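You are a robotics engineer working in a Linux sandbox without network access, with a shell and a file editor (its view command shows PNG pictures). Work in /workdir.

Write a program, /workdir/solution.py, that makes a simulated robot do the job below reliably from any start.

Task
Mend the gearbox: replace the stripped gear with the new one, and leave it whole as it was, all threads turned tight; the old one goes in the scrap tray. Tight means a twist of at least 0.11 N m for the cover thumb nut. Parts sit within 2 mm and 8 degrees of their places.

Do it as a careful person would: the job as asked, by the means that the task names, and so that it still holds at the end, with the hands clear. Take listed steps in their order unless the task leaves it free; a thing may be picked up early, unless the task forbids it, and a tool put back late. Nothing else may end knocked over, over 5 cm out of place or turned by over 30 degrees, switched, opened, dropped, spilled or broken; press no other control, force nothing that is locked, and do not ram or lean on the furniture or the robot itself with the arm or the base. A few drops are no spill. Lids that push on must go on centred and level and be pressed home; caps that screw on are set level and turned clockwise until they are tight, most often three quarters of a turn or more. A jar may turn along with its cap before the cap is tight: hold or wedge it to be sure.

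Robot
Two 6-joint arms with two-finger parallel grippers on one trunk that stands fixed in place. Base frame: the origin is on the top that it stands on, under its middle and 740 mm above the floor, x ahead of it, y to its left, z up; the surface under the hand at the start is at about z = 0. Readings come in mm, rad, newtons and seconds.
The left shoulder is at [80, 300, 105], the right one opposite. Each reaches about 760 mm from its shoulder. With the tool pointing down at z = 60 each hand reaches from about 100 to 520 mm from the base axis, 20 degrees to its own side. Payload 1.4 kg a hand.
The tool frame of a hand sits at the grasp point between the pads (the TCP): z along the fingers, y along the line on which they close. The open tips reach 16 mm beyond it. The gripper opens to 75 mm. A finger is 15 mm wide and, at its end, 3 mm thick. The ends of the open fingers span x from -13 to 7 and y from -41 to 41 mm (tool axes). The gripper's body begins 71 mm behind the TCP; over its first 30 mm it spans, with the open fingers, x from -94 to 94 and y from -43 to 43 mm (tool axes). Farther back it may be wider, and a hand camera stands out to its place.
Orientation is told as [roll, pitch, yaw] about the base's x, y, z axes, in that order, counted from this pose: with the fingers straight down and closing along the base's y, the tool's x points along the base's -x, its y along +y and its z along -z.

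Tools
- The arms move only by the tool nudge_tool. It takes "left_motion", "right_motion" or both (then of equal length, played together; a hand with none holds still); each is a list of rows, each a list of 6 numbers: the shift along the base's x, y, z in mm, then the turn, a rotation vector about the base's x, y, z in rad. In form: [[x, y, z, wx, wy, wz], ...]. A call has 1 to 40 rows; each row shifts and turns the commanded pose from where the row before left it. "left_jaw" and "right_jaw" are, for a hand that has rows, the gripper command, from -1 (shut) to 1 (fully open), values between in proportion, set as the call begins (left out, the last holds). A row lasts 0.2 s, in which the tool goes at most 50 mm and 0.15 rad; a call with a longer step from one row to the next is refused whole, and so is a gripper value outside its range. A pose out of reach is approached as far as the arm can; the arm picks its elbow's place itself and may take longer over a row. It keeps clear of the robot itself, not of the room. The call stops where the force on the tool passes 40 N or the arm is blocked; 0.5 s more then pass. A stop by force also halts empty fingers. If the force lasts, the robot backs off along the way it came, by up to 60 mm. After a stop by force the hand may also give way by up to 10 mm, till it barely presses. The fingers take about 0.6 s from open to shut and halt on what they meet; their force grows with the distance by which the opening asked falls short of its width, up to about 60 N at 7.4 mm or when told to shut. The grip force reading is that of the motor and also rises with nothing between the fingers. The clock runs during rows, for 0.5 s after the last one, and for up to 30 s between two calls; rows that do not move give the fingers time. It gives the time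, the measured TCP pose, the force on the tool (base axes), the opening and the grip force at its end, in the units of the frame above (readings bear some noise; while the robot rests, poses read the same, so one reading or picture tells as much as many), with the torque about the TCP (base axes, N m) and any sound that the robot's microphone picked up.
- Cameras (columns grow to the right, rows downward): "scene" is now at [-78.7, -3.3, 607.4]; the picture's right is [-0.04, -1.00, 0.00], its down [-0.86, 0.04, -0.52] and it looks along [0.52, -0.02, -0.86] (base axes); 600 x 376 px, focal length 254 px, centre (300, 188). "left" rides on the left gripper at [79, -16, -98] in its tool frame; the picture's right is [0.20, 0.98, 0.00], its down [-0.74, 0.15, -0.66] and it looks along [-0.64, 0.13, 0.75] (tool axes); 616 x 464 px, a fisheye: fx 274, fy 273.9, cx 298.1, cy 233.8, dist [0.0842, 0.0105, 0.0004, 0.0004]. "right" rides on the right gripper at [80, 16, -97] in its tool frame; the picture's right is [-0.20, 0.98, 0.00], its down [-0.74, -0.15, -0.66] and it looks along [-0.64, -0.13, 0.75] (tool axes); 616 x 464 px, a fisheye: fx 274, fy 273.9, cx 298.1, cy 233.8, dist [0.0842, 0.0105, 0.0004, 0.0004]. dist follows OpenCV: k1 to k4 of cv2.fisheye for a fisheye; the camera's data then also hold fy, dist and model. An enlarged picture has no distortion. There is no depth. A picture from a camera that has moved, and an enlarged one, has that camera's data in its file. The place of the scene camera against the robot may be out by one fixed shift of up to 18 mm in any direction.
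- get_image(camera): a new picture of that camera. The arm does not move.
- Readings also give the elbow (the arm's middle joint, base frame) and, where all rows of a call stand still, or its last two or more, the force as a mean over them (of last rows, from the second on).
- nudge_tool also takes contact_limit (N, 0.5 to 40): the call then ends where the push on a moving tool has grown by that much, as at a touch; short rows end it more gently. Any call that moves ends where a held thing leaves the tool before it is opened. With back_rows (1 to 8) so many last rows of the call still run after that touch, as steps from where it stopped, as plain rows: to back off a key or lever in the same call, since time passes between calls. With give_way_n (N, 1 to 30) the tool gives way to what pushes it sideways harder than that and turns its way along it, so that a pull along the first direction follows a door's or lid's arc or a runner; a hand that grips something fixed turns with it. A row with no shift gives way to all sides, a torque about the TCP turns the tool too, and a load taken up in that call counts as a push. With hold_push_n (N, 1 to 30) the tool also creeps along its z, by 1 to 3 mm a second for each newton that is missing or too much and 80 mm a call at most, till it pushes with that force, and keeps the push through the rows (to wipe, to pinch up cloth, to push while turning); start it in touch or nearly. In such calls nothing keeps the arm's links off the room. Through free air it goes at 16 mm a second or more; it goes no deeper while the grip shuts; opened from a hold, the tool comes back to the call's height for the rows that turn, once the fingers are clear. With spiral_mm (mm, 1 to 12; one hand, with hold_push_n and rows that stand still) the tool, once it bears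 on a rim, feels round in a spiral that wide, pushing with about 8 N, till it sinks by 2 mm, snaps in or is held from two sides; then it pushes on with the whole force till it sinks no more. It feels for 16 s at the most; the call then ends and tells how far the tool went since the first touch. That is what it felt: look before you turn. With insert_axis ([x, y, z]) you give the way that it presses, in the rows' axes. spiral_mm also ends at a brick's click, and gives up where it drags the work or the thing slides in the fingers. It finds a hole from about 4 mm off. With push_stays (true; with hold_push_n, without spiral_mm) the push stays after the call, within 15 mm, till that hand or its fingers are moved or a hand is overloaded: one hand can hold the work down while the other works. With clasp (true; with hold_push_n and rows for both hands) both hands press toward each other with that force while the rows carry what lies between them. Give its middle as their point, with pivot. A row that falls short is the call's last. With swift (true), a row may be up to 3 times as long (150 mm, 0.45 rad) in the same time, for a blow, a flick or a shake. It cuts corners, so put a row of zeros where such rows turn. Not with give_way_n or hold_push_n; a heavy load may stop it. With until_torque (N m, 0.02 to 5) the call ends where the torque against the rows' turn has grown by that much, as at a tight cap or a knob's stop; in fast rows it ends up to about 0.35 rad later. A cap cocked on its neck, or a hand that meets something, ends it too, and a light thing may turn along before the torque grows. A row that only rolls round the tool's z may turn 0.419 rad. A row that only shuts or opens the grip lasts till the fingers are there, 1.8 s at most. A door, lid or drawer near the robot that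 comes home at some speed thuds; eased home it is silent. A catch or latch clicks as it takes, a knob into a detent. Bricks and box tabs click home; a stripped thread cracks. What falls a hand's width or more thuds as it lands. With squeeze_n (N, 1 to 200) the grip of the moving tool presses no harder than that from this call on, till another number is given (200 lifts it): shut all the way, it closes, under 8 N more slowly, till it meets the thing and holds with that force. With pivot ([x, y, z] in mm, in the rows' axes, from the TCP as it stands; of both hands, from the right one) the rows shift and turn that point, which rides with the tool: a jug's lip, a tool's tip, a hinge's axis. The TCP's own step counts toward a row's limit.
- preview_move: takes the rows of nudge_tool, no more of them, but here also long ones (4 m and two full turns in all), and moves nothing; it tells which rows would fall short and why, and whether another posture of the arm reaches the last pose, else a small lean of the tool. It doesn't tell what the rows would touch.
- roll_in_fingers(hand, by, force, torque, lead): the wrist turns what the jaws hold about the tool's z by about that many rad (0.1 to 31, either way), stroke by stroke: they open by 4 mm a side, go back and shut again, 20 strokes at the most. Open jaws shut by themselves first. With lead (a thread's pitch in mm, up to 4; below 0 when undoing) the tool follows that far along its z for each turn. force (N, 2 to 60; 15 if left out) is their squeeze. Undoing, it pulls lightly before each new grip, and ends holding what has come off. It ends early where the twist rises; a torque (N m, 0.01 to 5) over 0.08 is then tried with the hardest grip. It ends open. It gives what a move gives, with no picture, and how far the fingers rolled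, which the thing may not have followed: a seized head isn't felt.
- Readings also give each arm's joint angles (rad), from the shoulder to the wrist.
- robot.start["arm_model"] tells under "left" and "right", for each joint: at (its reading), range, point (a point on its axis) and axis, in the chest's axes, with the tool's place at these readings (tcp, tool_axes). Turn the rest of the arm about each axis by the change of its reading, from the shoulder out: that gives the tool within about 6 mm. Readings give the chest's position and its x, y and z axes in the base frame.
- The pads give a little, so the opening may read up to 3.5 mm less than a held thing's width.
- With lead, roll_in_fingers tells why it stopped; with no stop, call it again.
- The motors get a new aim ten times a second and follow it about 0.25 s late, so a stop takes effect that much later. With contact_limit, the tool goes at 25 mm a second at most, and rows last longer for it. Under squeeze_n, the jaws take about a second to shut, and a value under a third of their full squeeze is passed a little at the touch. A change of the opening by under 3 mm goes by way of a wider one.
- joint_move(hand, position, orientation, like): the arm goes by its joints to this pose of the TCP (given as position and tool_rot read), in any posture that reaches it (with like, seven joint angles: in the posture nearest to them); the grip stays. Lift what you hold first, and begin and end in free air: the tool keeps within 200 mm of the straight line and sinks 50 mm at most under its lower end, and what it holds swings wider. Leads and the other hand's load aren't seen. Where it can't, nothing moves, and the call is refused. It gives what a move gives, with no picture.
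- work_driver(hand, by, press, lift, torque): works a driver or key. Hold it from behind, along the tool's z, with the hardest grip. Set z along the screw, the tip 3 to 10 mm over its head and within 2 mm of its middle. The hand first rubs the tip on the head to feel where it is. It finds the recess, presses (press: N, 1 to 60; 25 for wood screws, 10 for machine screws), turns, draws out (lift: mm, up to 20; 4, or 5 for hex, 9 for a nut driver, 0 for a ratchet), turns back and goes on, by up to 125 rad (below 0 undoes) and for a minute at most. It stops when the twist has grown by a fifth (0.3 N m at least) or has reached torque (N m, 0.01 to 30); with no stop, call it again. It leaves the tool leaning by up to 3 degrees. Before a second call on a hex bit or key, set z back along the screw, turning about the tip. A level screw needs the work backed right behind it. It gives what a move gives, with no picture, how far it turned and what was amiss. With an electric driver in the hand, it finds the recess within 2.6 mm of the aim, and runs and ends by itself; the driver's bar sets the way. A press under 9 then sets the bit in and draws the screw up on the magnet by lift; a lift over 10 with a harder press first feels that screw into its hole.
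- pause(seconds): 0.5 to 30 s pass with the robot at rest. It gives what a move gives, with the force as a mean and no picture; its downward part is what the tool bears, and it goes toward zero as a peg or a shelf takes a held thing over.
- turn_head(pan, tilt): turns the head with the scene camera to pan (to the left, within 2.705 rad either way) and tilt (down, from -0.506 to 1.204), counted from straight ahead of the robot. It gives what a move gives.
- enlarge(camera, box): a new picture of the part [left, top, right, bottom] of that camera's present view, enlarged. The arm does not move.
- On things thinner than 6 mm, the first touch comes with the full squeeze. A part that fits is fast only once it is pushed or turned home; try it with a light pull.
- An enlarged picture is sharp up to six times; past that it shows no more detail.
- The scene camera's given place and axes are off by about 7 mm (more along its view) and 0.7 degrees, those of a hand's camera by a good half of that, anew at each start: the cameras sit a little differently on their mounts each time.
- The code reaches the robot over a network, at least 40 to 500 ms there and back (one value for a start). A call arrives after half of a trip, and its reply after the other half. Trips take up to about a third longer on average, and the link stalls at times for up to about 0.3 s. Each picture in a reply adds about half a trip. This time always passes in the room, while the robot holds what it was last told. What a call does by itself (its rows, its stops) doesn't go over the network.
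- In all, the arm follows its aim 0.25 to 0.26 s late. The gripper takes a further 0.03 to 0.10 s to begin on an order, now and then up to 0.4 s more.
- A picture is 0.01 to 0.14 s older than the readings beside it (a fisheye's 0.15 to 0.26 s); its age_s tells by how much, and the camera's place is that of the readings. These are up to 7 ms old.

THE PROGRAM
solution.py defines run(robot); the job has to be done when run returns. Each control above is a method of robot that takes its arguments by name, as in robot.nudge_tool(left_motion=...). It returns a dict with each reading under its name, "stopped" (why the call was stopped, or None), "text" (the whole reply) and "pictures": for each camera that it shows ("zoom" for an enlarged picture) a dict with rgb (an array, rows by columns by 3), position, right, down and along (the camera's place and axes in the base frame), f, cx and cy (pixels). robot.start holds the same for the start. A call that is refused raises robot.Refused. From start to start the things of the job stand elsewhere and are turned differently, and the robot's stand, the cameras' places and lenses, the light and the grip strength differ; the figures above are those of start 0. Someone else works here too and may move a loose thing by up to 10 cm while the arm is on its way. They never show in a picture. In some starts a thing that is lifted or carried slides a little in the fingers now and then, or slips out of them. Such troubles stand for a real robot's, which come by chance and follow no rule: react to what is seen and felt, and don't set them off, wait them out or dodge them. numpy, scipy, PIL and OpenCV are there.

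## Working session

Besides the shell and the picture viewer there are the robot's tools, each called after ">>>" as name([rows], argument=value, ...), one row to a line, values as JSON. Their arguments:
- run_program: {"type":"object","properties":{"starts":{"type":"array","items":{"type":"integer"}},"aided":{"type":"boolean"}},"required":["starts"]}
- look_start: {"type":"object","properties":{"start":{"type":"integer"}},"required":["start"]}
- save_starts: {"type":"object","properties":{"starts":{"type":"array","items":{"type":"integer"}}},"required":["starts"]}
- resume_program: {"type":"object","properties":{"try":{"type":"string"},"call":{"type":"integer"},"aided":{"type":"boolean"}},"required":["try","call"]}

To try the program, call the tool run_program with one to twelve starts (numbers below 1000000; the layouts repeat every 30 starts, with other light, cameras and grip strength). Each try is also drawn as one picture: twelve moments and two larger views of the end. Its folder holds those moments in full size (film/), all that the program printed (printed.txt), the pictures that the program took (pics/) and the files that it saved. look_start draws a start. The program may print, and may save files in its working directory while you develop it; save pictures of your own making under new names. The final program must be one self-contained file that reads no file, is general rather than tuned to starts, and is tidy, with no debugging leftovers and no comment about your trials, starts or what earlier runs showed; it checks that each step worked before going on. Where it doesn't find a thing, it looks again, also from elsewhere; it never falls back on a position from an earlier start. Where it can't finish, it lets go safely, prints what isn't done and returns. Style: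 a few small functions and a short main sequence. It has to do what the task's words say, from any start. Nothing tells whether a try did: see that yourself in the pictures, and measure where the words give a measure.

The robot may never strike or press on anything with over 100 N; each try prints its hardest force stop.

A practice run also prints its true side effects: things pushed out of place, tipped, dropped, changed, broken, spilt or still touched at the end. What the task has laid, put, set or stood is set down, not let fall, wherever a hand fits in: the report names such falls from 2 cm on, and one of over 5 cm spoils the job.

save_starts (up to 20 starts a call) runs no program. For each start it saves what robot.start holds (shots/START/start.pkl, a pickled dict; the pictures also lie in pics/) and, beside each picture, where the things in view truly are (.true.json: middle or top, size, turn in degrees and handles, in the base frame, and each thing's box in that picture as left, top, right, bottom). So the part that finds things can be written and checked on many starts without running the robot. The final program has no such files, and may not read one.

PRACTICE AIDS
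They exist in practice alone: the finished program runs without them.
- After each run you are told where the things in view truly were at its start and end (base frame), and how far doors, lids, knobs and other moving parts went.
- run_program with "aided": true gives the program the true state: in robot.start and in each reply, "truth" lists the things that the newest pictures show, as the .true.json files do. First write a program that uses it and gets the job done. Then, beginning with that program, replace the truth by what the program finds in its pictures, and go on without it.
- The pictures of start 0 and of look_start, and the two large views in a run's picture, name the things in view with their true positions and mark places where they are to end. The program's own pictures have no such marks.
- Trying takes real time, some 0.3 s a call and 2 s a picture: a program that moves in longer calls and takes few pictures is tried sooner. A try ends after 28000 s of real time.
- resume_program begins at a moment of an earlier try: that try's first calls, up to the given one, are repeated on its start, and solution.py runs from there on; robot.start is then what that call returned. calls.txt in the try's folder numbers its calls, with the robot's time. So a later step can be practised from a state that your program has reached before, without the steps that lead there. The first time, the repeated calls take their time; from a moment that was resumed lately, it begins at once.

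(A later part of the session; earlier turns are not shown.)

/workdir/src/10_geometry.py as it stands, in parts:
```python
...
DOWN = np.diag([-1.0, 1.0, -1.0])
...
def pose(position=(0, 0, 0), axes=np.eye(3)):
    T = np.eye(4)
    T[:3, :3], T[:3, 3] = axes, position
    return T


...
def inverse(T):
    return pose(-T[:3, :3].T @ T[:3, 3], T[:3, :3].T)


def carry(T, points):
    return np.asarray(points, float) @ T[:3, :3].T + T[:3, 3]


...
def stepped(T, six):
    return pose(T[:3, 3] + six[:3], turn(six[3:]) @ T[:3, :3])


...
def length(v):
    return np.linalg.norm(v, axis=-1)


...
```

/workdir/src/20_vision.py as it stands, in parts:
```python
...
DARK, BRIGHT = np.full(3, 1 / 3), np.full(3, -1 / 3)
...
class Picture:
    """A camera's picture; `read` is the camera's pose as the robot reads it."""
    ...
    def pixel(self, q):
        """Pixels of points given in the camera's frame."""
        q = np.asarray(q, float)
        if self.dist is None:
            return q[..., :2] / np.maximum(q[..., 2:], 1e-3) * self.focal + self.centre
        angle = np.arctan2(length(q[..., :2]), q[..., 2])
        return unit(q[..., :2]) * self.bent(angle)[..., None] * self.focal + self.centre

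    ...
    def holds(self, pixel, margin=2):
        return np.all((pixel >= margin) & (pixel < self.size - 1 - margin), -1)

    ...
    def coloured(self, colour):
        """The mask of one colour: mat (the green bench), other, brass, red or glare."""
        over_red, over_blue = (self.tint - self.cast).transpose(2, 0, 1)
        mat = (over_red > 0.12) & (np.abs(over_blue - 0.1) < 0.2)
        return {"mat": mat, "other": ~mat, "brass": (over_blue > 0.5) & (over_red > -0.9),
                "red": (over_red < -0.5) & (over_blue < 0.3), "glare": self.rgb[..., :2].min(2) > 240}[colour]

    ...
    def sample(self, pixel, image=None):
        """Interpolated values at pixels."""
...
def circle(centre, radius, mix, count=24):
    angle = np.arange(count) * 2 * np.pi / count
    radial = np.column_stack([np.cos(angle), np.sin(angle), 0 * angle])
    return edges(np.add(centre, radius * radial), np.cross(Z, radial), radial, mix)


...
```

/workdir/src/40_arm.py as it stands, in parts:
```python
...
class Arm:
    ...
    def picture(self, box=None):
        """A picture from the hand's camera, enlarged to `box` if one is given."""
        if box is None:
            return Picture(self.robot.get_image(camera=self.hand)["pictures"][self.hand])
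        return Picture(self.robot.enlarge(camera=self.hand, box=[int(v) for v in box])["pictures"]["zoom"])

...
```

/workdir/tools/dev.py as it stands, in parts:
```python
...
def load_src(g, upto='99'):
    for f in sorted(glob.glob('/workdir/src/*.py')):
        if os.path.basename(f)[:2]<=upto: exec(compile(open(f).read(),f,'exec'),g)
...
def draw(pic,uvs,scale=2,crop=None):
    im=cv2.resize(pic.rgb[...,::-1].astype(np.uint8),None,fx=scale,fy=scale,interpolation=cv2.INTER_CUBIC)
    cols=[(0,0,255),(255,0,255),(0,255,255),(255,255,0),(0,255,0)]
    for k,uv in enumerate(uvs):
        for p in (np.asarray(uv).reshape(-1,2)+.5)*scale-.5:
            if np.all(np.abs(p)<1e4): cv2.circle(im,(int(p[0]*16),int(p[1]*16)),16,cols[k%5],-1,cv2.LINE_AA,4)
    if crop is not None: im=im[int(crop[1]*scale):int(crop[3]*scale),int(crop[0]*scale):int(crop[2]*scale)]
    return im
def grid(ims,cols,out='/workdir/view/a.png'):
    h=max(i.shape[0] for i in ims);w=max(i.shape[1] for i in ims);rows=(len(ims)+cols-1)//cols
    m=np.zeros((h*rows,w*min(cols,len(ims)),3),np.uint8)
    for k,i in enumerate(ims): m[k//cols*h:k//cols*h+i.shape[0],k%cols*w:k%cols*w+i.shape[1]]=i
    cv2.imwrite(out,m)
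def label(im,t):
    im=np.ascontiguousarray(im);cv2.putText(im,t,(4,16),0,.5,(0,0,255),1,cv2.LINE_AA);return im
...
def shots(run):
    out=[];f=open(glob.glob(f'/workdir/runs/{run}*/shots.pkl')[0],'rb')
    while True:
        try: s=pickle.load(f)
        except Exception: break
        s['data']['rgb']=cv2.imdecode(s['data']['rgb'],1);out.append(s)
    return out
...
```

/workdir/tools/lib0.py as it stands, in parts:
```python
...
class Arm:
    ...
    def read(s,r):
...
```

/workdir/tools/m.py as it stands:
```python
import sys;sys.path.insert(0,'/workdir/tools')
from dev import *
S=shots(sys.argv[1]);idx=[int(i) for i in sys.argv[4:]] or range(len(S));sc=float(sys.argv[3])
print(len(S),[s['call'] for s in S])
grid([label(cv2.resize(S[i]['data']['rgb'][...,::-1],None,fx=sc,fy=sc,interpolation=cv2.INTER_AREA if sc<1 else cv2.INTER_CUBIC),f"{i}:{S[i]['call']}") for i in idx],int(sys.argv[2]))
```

View /workdir/start0/pics/000_scene.png

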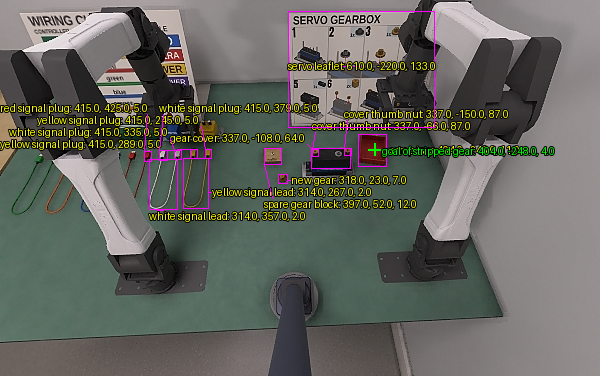

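```bash
cd /workdir; python3 tools/m.py 013 4 0.6 0 1 2 3 4 5 8 10 | cut -c1-300; python3 - <<'E'
import pickle,json
s=pickle.load(open('shots/0/start.pkl','rb'))
print(s.keys())
for k,v in s['pictures'].items(): print(k,{a:b for a,b in v.items() if a!='rgb'})
t=json.load(open(sorted(__import__('glob').glob('shots/0/pics/*scene*.true.json'))[0]))
print(json.dumps(t)[:2500])
E
```

```text
16 [286, 295, 298, 300, 302, 303, 305, 306, 308, 309, 311, 312, 314, 315, 317, 318]
dict_keys(['stopped', 'text', 'time_s', 'left_position', 'left_tool_rot', 'left_force', 'left_torque', 'left_finger_gap', 'left_gripper_force', 'left_joint angles', 'left_elbow', 'right_position', 'right_tool_rot', 'right_force', 'right_torque', 'right_finger_gap', 'right_gripper_force', 'right_joint angles', 'right_elbow', 'chest position', 'chest axes', 'head pan, tilt', 'pictures', 'arm_model'])
scene {'position': array([-78.7,  -3.3, 607.4]), 'right': array([-0.0416, -0.9991,  0.    ]), 'down': array([-0.856 ,  0.0357, -0.5158]), 'along': array([ 0.5153, -0.0215, -0.8567]), 'f': 253.6, 'cx': 300.0, 'cy': 188.0, 'age_s': 0.051}
right {'position': array([ 321.2, -279.7,  218. ]), 'right': array([ 2.072e-01,  9.783e-01, -4.000e-04]), 'down': array([ 0.7589, -0.1604,  0.6311]), 'along': array([ 0.6174, -0.131 , -0.7757]), 'f': 274.0, 'cx': 298.1, 'cy': 233.8, 'fy': 273.9, 'dist': array([0.0842, 0.0105, 0.0004, 0.0004]), 'model': 'fisheye', 'age_s': 0.236}
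left {'position': array([320. , 280.8, 210.9]), 'right': array([-0.1979,  0.9802, -0.0067]), 'down': array([0.7494, 0.1557, 0.6437]), 'along': array([ 0.6319,  0.1224, -0.7653]), 'f': 274.0, 'cx': 298.1, 'cy': 233.8, 'fy': 273.9, 'dist': array([0.0842, 0.0105, 0.0004, 0.0004]), 'model': 'fisheye', 'age_s': 0.226}
{"time_s": 0.0, "things": [{"name": "new gear", "centre": [318.0, 23.0, 7.0], "size": [25.0, 25.0, 14.0], "yaw": -5.0, "tilt": 0, "foot_top_z": [0.0, 14.0], "box": [278, 174, 287, 183]}, {"name": "steel output gear", "centre": [337.0, -128.0, 73.0], "size": [25.0, 25.0, 27.0], "yaw": -90.0, "tilt": 0, "foot_top_z": [59.0, 86.0]}, {"name": "gear cover", "centre": [337.0, -108.0, 64.0], "size": [98.0, 38.0, 34.0], "yaw": -90.0, "tilt": 0, "foot_top_z": [47.0, 80.0], "box": [311, 148, 350, 168]}, {"name": "cover thumb nut", "centre": [337.0, -66.0, 87.0], "size": [16.0, 16.0, 14.0], "yaw": -90.0, "tilt": 0, "foot_top_z": [80.0, 94.0], "box": [312, 149, 318, 156]}, {"name": "cover thumb nut", "centre": [337.0, -150.0, 87.0], "size": [16.0, 16.0, 14.0], "yaw": -90.0, "tilt": 0, "foot_top_z": [80.0, 94.0], "box": [344, 148, 351, 155]}, {"name": "scrap tray", "top": [404.0, -248.0, 4.0], "size": [86.0, 66.0], "yaw": -12.0}, {"name": "yellow signal plug", "centre": [415.0, 289.0, 5.0], "size": [14.0, 10.0, 34.0], "yaw": -90.0, "tilt": 90, "foot_top_z": [0.0, 10.0], "box": [190, 149, 197, 158]}, {"name": "white signal plug", "centre": [415.0, 335.0, 5.0], "size": [14.0, 10.0, 34.0], "yaw": -90.0, "tilt": 90, "foot_top_z": [0.0, 10.0], "box": [174, 150, 181, 159]}, {"name": "yellow signal plug", "centre": [415.0, 245.0, 5.0], "size": [14.0, 10.0, 34.0], "yaw": -90.0, "tilt": 90, "foot_top_z": [0.0, 10.0], "box": [205, 149, 211, 158]}, {"name": "scrap tray", "centre": [404.0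, -248.0, 11.0], "size": [96.0, 76.0, 22.0], "yaw": -12.0, "tilt": 0, "foot_top_z": [0.0, 22.0], "box": [358, 134, 386, 166]}, {"name": "white signal plug", "centre": [415.0, 379.0, 5.0], "size": [14.0, 10.0, 34.0], "yaw": -90.0, "tilt": 90, "foot_top_z": [0.0, 10.0], "box": [159, 150, 167, 160]}, {"name": "yellow signal lead", "centre": [314.0, 267.0, 2.0], "corners": [[246.0, 284.0, 2.0], [246.0, 250.0, 2.0], [399.0, 245.0, 5.0], [399.0, 289.0, 5.0]], "top_z": 5.0, "box": [183, 158, 208, 208]}, {"name": "white signal lead", "centre": [314.0, 357.0, 2.0], "corners": [[246.0, 374.0, 2.0], [246.0, 340.0, 2.0], [399.0, 335.0, 5.0], [399.0, 379.0, 5.0]], "top_z": 5.0, "box": [149, 159, 177, 209]}, {"name": "red signal plug", "centre": [415.0, 425.0, 5.0], "size": [14.0, 10.0, 34.0], "yaw": -90.0, "tilt": 90, "foot_top_z": [0.0, 10.0], "box": [144, 151, 151, 161]}, {"name": "servo leaflet", "centre": [610.0, -220.0, 133.0], "size": [420.0, 193.0, 265.0], "yaw": -91.0, "tilt": 0, "foot_top_z": [0.0, 26
```

View /workdir/view/a.png

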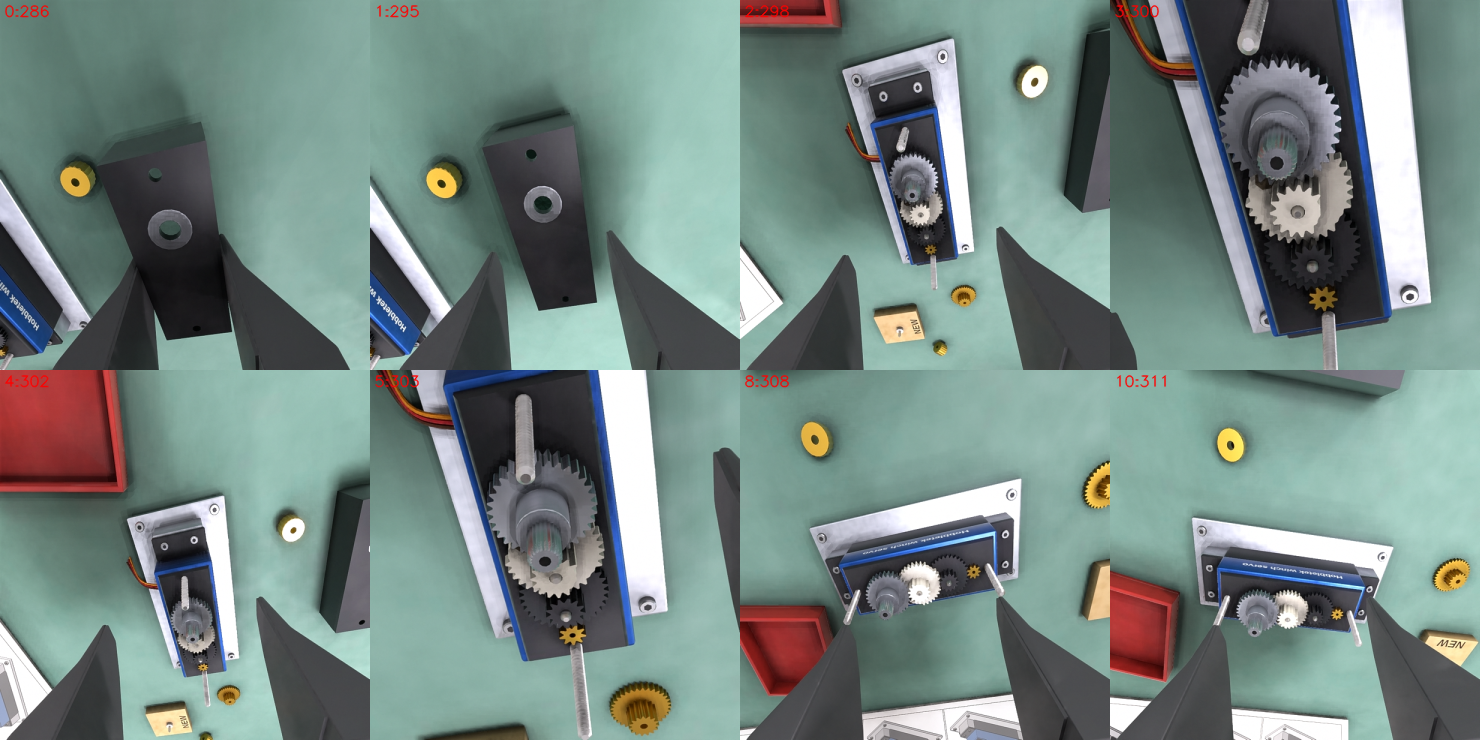

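```bash
cd /workdir; python3 - <<'E'
import json,glob,numpy as np
for n in range(30):
    th={}
    for f in sorted(glob.glob(f'shots/{n}/pics/*.true.json')):
        for t in json.load(open(f))['things']:
            if 'centre' in t: th.setdefault(t['name'],t)
    g=np.array(th['gear cover']['centre'][:2])
    def s(k):
        t=th.get(k)
        return f"{k[:5]} {t['centre'][0]:4.0f},{t['centre'][1]:5.0f} rel {t['centre'][0]-g[0]:5.0f},{t['centre'][1]-g[1]:5.0f} z{t['centre'][2]:3.0f} yaw{t['yaw']:5.0f} t{t['tilt']:3.0f}" if t else k+' -'
    print(n,g,s('new gear'),'|',s('scrap tray'),'|',s('servo leaflet')[:16], th['servo leaflet']['yaw'])
print(sorted(th))
E
```

```text
0 [ 337. -108.] new g  318,   23 rel   -19,  131 z  7 yaw   -5 t  0 | scrap  404, -248 rel    67, -140 z 11 yaw  -12 t  0 | servo  610, -220 -91.0
1 [ 237. -208.] new g  325, -281 rel    88,  -73 z  7 yaw  -87 t  0 | scrap  349, -167 rel   112,   41 z 11 yaw  -25 t  0 | servo  535, -262 -92.0
2 [ 337. -108.] new g  349,    6 rel    12,  114 z  7 yaw  -33 t  0 | scrap  206, -148 rel  -131,  -40 z 11 yaw -101 t  0 | servo  573, -195 -97.0
3 [ 337. -158.] new g  289,  -66 rel   -48,   92 z  7 yaw  175 t  0 | scrap  457, -172 rel   120,  -14 z 11 yaw -163 t  0 | servo  636, -209 -90.0
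4 [ 337. -108.] new g  411,  -67 rel    74,   41 z  7 yaw -128 t  0 | scrap  186, -146 rel  -151,  -38 z 11 yaw   87 t  0 | servo  590, -200 -93.0
5 [ 337. -108.] new g  325, -235 rel   -12, -127 z  7 yaw    1 t  0 | scrap  448, -135 rel   111,  -27 z 11 yaw   20 t  0 | servo  641, -123 -89.0Traceback (most recent call last):
  File "<stdin>", line 11, in <module>
KeyError: 'servo leaflet'
```

```bash
cd /workdir; python3 - <<'E'
import json,glob,numpy as np
for n in range(6,30):
    th={}
    for f in sorted(glob.glob(f'shots/{n}/pics/*.true.json')):
        for t in json.load(open(f))['things']:
            if 'centre' in t: th.setdefault(t['name'],t)
    g=np.array(th['gear cover']['centre'][:2])
    def s(k):
        t=th.get(k)
        return f"{k[:5]} {t['centre'][0]:4.0f},{t['centre'][1]:5.0f} rel {t['centre'][0]-g[0]:5.0f},{t['centre'][1]-g[1]:5.0f} z{t['centre'][2]:3.0f} yaw{t['yaw']:5.0f} t{t['tilt']:3.0f}" if t else k+' -'
    print(n,g,s('new gear'),'|',s('scrap tray'),'|',s('servo leaflet')[:16])
print(sorted(th))
E
```

```text
6 [ 337. -108.] new g  433,  112 rel    96,  220 z  7 yaw  -20 t  0 | scrap  452, -164 rel   115,  -56 z 11 yaw   15 t  0 | servo leaflet -
7 [ 337. -208.] new g  459,   27 rel   122,  235 z  7 yaw  -96 t  0 | scrap  381, -353 rel    44, -145 z 11 yaw   18 t  0 | servo  606, -213
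8 [ 337. -108.] new g  407,  -91 rel    70,   17 z  7 yaw  -95 t  0 | scrap  318, -356 rel   -19, -248 z 11 yaw -100 t  0 | servo leaflet -
9 [ 237. -208.] new g  162,  -86 rel   -75,  122 z  7 yaw  -60 t  0 | scrap  230, -376 rel    -7, -168 z 11 yaw  -71 t  0 | servo  512, -271
10 [ 337. -108.] new g  341,   54 rel     4,  162 z  7 yaw -107 t  0 | scrap  370, -242 rel    33, -134 z 11 yaw  -65 t  0 | servo leaflet -
11 [ 337. -158.] new g  301,  -70 rel   -36,   88 z  7 yaw  -50 t  0 | scrap  356, -319 rel    19, -161 z 11 yaw -112 t  0 | servo leaflet -
12 [ 337. -108.] new g  421,  -33 rel    84,   75 z  7 yaw -109 t  0 | scrap  352, -259 rel    15, -151 z 11 yaw -113 t  0 | servo  615, -188
13 [ 337. -108.] new g  281,   47 rel   -56,  155 z  7 yaw  160 t  0 | scrap  335, -295 rel    -2, -187 z 11 yaw  -75 t  0 | servo leaflet -
14 [ 337. -208.] new g  380, -103 rel    43,  105 z  7 yaw   93 t  0 | scrap  228, -199 rel  -109,    9 z 11 yaw -171 t  0 | servo  569, -214
15 [ 337. -108.] new g  422,  -97 rel    85,   11 z  7 yaw  -27 t  0 | scrap  183, -113 rel  -154,   -5 z 11 yaw  -58 t  0 | servo  611, -192
16 [ 237. -158.] new g  262,  -71 rel    25,   87 z 10 yaw  -34 t 12 | scrap  361, -123 rel   124,   35 z 11 yaw   50 t  0 | servo  536, -164
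17 [ 337. -108.] new g  339, -215 rel     2, -107 z  7 yaw  174 t180 | scrap  447, -146 rel   110,  -38 z 11 yaw  -25 t  0 | servo leaflet -
18 [ 337. -158.] new g  393,  -83 rel    56,   75 z  7 yaw   12 t  0 | scrap  433, -209 rel    96,  -51 z 11 yaw  -95 t  0 | servo  614,  -85
19 [ 337. -158.] new g  418, -195 rel    81,  -37 z  7 yaw -131 t  0 | scrap  295, -328 rel   -42, -170 z 11 yaw   44 t  0 | servo  596,  -80
20 [ 337. -108.] new g  371, -202 rel    34,  -94 z  7 yaw  117 t  0 | scrap  228, -107 rel  -109,    1 z 11 yaw   67 t  0 | servo leaflet -
21 [ 337. -208.] new g  251, -220 rel   -86,  -12 z  7 yaw   30 t  0 | scrap  280, -356 rel   -57, -148 z 11 yaw  -39 t  0 | servo  590, -117
22 [ 287. -158.] new g  332,   66 rel    45,  224 z  7 yaw -117 t  0 | scrap  324, -303 rel    37, -145 z 11 yaw  -75 t  0 | servo  555, -229
23 [ 337. -108.] new g  255,  -46 rel   -82,   62 z  7 yaw -114 t  0 | scrap  357, -338 rel    20, -230 z 11 yaw -120 t  0 | servo leaflet -
24 [ 287. -158.] new g  211, -133 rel   -76,   25 z  7 yaw  103 t  0 | scrap  399, -204 rel   112,  -46 z 11 yaw -148 t  0 | servo  590, -139
25 [ 337. -108.] new g  254, -167 rel   -83,  -59 z  7 yaw  -35 t  0 | scrap  362, -308 rel    25, -200 z 11 yaw  -70 t  0 | servo  627,  -98
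26 [ 337. -108.] new g  448,   79 rel   111,  187 z  7 yaw  -45 t  0 | scrap  389, -275 rel    52, -167 z 11 yaw -129 t  0 | servo  635, -105
27 [ 337. -108.] new g  427,  121 rel    90,  229 z  7 yaw -153 t  0 | scrap  194, -207 rel  -143,  -99 z 11 yaw  127 t  0 | servo  606,  -56
28 [ 337. -158.] new g  469,   32 rel   132,  190 z  7 yaw  -97 t  0 | scrap  440, -300 rel   103, -142 z 11 yaw  150 t  0 | servo  641, -151
29 [ 337. -108.] new g  304,   76 rel   -33,  184 z  7 yaw  -34 t  0 | scrap  447, -233 rel   110, -125 z 11 yaw -123 t  0 | servo  643, -214
['cover thumb nut', 'gear cover', 'new gear', 'red signal plug', 'scrap tray', 'servo leaflet', 'spare gear block', 'steel output gear', 'white signal lead', 'white signal plug', 'yellow signal lead', 'yellow signal plug']
```

```bash
cd /workdir; python3 - <<'E'
import re
s=open('src/20_vision.py').read()
i=s.index('\n\n\nCOMPASS')
s=s[:i]+'''

def fit_hull(picture, camera, mask, T, points, spread, hidden):
    """Refine the pose T of a thing, so that its `points` reach as far as its `mask` in every direction.

    Returns the pose and the misfit: the mean miss in mm, with a share for straying from T.
    """
    contours = cv2.findContours(mask.astype(np.uint8), cv2.RETR_EXTERNAL, cv2.CHAIN_APPROX_SIMPLE)[0]
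    if not contours:
        return T, np.inf
    compass, view = circle((0, 0, 0), 1, DARK, 36)[:, :2], inverse(camera)
    extent = (np.vstack(contours)[:, 0] @ compass.T).max(0) + 0.5
    spread, total, hidden = np.asarray(spread, float), np.zeros(6), hidden.astype(np.float32)
    per_pixel = length(T[:3, 3] - camera[:3, 3]) / picture.focal[0]
    for width in (4, 2, 1, 0.6, 0.4, 0.3, 0.3):
        pixels = picture.pixel(carry(view @ T, points))
        outermost = (pixels @ compass.T).argmax(0)
        at = pixels[outermost]
        seen = picture.holds(at) & (picture.sample(at, hidden) == 0)
        if seen.sum() < 15:
            return T, np.inf
        miss = (extent - np.sum(at * compass, 1)) * per_pixel
        moved = [picture.pixel(carry(view @ stepped(T, 1e-4 * e), points[outermost])) for e in np.eye(6)]
        slopes = np.sum((np.array(moved) - at) * compass, 2).T / 1e-4 * spread * per_pixel
        weight = seen / (1 + (miss / width) ** 2) / width ** 2
        change = np.linalg.solve(slopes.T * weight @ slopes + np.eye(6), slopes.T * weight @ miss - total)
        total += change
        T = stepped(T, change * spread)
    return T, np.abs(miss - slopes @ change)[seen].mean() + 0.02 * total @ total


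def find_mark(picture, T, mark, reach):
    """Find a round mark on a thing whose pose in the camera's frame is about T.

    Returns how far the mark lies from its place, in the thing's axes, and its likeness from 0 to 1.
    """
    centre, radius, band, sense = mark
    step = band / 12
    count = int((reach + radius + band) / step)
    offsets = step * np.dstack(np.meshgrid(*[np.arange(-count, count + 1)] * 2, [0]))
    image = np.log(picture.sample(picture.pixel(carry(T, centre + offsets))).mean(2) + 20)
    rim = count - int((radius + band) / step)
    beyond = length(offsets[rim:-rim, rim:-rim]) - radius
    support = (np.abs(beyond) < band) / np.sum(np.abs(beyond) < band)
    pattern = sense * np.tanh(beyond / 0.2)
    pattern -= np.sum(pattern * support)
    variance = cv2.filter2D(image ** 2, -1, support) - cv2.filter2D(image, -1, support) ** 2
    likeness = cv2.filter2D(image, -1, pattern * support) / np.sqrt((variance + 0.003) * np.sum(pattern ** 2 * support))
    best = np.unravel_index(np.where(length(offsets) < reach, likeness, -1).argmax(), image.shape)
    return offsets[best], likeness[best]
'''
open('src/20_vision.py','w').write(s)
E
cat > tools/m8.py <<'E'
import sys;sys.path.insert(0,'/workdir/tools')
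from dev import *
load_src(globals())
Picture.cast=np.array([-.02,-.03])
S=shots('015');S2=shots('013');S3=shots('016');S4=shots('012')
print([s['call'] for s in S4])
NUT=(14*Z,2.,1.6,1);GEAR=(14*Z,1.7,1.5,1);OUT=(27.3*Z,1.33,1.3,1);COV=(np.array([0,-20,33.5]),9,3,-1)
ims=[]
def test(s,mark,P,reach=6):
    p=Picture(s['data']);C=s['tool']@s['camera'];T=inverse(C)@P
    d,q=find_mark(p,T,mark,reach);F=T@pose(d)
    print(s['call'],d,round(q,2),'inhand',(inverse(s['tool'])@C@F)[:3,3])
    u=p.pixel(carry(F,circle(mark[0],mark[1],DARK,8)[:,:3]));c=u.mean(0);h=16*p.focal[0]/length(T[:3,3])
    lo=np.maximum(c-h,0);hi=c+h
    ims.append(draw(p,[u],100/h,(*lo,*hi)))
for i in (2,4,8,10,12): test(S2[i],NUT,pose((-79,-45,0)))
for i in (2,5,10): test(S2[i],GEAR,pose((-19,131,0)))
for i in (31,32,34): test(S[i],GEAR,pose((-19,131,0)))
for i in (36,37): test(S[i],GEAR,S[i]['tool']@pose((-2,0,17),DOWN))
for i in (10,11,29): test(S[i],OUT,pose((-73,13,0)))
for i in (8,9): test(S[i],OUT,S[i]['tool']@pose((.5,0,25),DOWN))
for i in (2,3,4,5,8,10): test(S2[i],OUT,pose((0,-20,59)))
for i in (0,1): test(S2[i],COV,pose((-131,-11,0)),14)
grid(ims,7)
E
python3 tools/m8.py
```

```text
[112, 117, 120, 122, 124, 128, 145, 162, 179, 196, 213, 230, 237, 242, 249, 252, 257, 258, 264, 269, 271, 273, 275, 277, 279, 281, 283]
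298 [ 0.4 -1.2  0. ] 0.99 inhand [ 47.5   79.92 119.03]
302 [0.53 0.53 0.  ] 0.98 inhand [  3.69  80.51 114.09]
308 [ 1.87 -1.07  0.  ] 0.96 inhand [ 79.83 -45.6  113.11]
311 [-0.13  0.27  0.  ] 0.92 inhand [ 71.95 -21.07 114.04]
314 [ 0.   -1.07  0.  ] 0.99 inhand [ 19.16 -90.02 114.  ]
298 [0.88 0.5  0.  ] 0.94 inhand [-130.36   19.93  118.51]
303 [0.12 0.25 0.  ] 0.97 inhand [-173.23   20.89  112.82]
311 [-1.5   0.88  0.  ] 0.96 inhand [-43.68 124.72 112.53]
396 [-2.5  -1.12  0.  ] 0.31 inhand [ 0.15  0.94 38.52]
402 [-5.88  0.    0.  ] 0.48 inhand [-0.77  7.23 23.69]
408 [-3.38  1.38  0.  ] 0.3 inhand [-3.35  3.9  22.21]
412 [ 1.38 -2.38  0.  ] 0.35 inhand [-3.38 -2.38 17.  ]
414 [ 1.5  -2.25  0.  ] 0.32 inhand [-3.5  -2.25 17.  ]
347 [0.22 0.54 0.  ] 0.97 inhand [ 1.03  0.23 51.4 ]
348 [0.11 0.65 0.  ] 0.95 inhand [ 1.33  0.2  51.05]
392 [-1.52  0.87  0.  ] 0.94 inhand [-54.62  47.91 114.38]
341 [-0.22  0.11  0.  ] 0.96 inhand [ 0.72  0.11 25.  ]
343 [-0.33  0.    0.  ] 0.95 inhand [ 0.83  0.   25.  ]
298 [ 1.19 -1.19  0.  ] 0.97 inhand [22.52 -0.01 60.2 ]
300 [-0.22 -0.22  0.  ] 0.95 inhand [22.9   0.37 59.21]
302 [0.   0.65 0.  ] 0.97 inhand [-21.15   2.16  54.81]
303 [0.   0.43 0.  ] 0.97 inhand [-21.8    1.92  55.43]
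308 [1.52 0.11 0.  ] 0.97 inhand [  1.57 -19.72  53.47]
311 [-0.43  1.08  0.  ] 0.97 inhand [-10.14 -23.88  54.09]
286 [ 8.25 11.25  0.  ] 0.32 inhand [-9.4  -5.67 57.29]
295 [ 0.75 -0.25  0.  ] 0.91 inhand [ 1.59  0.26 56.79]
```

View /workdir/view/a.png

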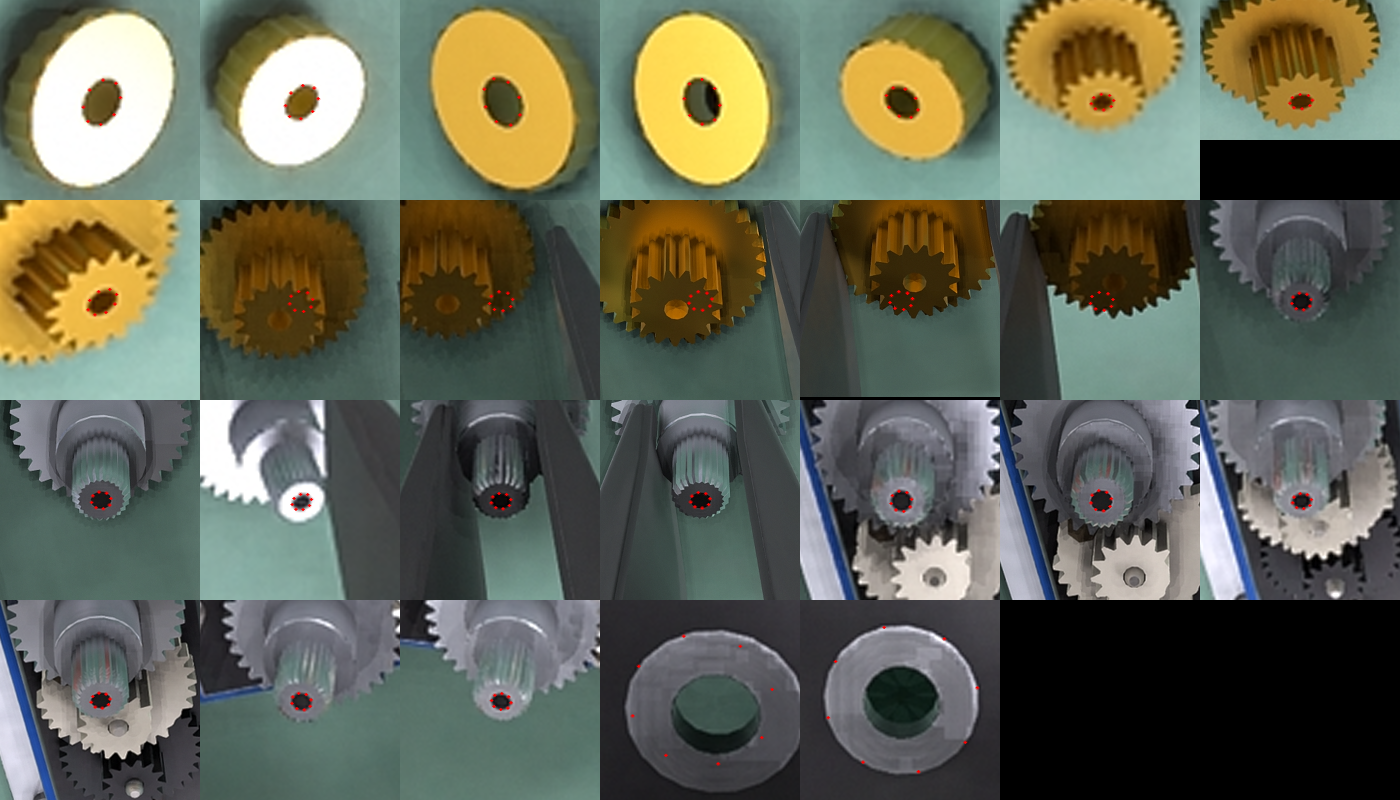

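```bash
cd /workdir; cat > tools/m9.py <<'E'
import sys;sys.path.insert(0,'/workdir/tools')
from dev import *
load_src(globals())
Picture.cast=np.array([-.02,-.03])
S=shots('015');S2=shots('013');S4=shots('012')
ims=[]
for s in [S4[i] for i in (13,14,15,16,17,22,24,26)]+[S2[0],S2[1]]:
    p=Picture(s['data']);im=p.rgb[...,::-1].astype(np.uint8)
    m=np.dstack([p.coloured('glare'),p.coloured('other'),p.coloured('brass')]).astype(np.uint8)*200
    ims.append(np.vstack([label(cv2.resize(im,(280,280)),str(s['call'])),cv2.resize(m,(280,280))]))
grid(ims,5)
E
python3 tools/m9.py
```

```text
(no output)
```

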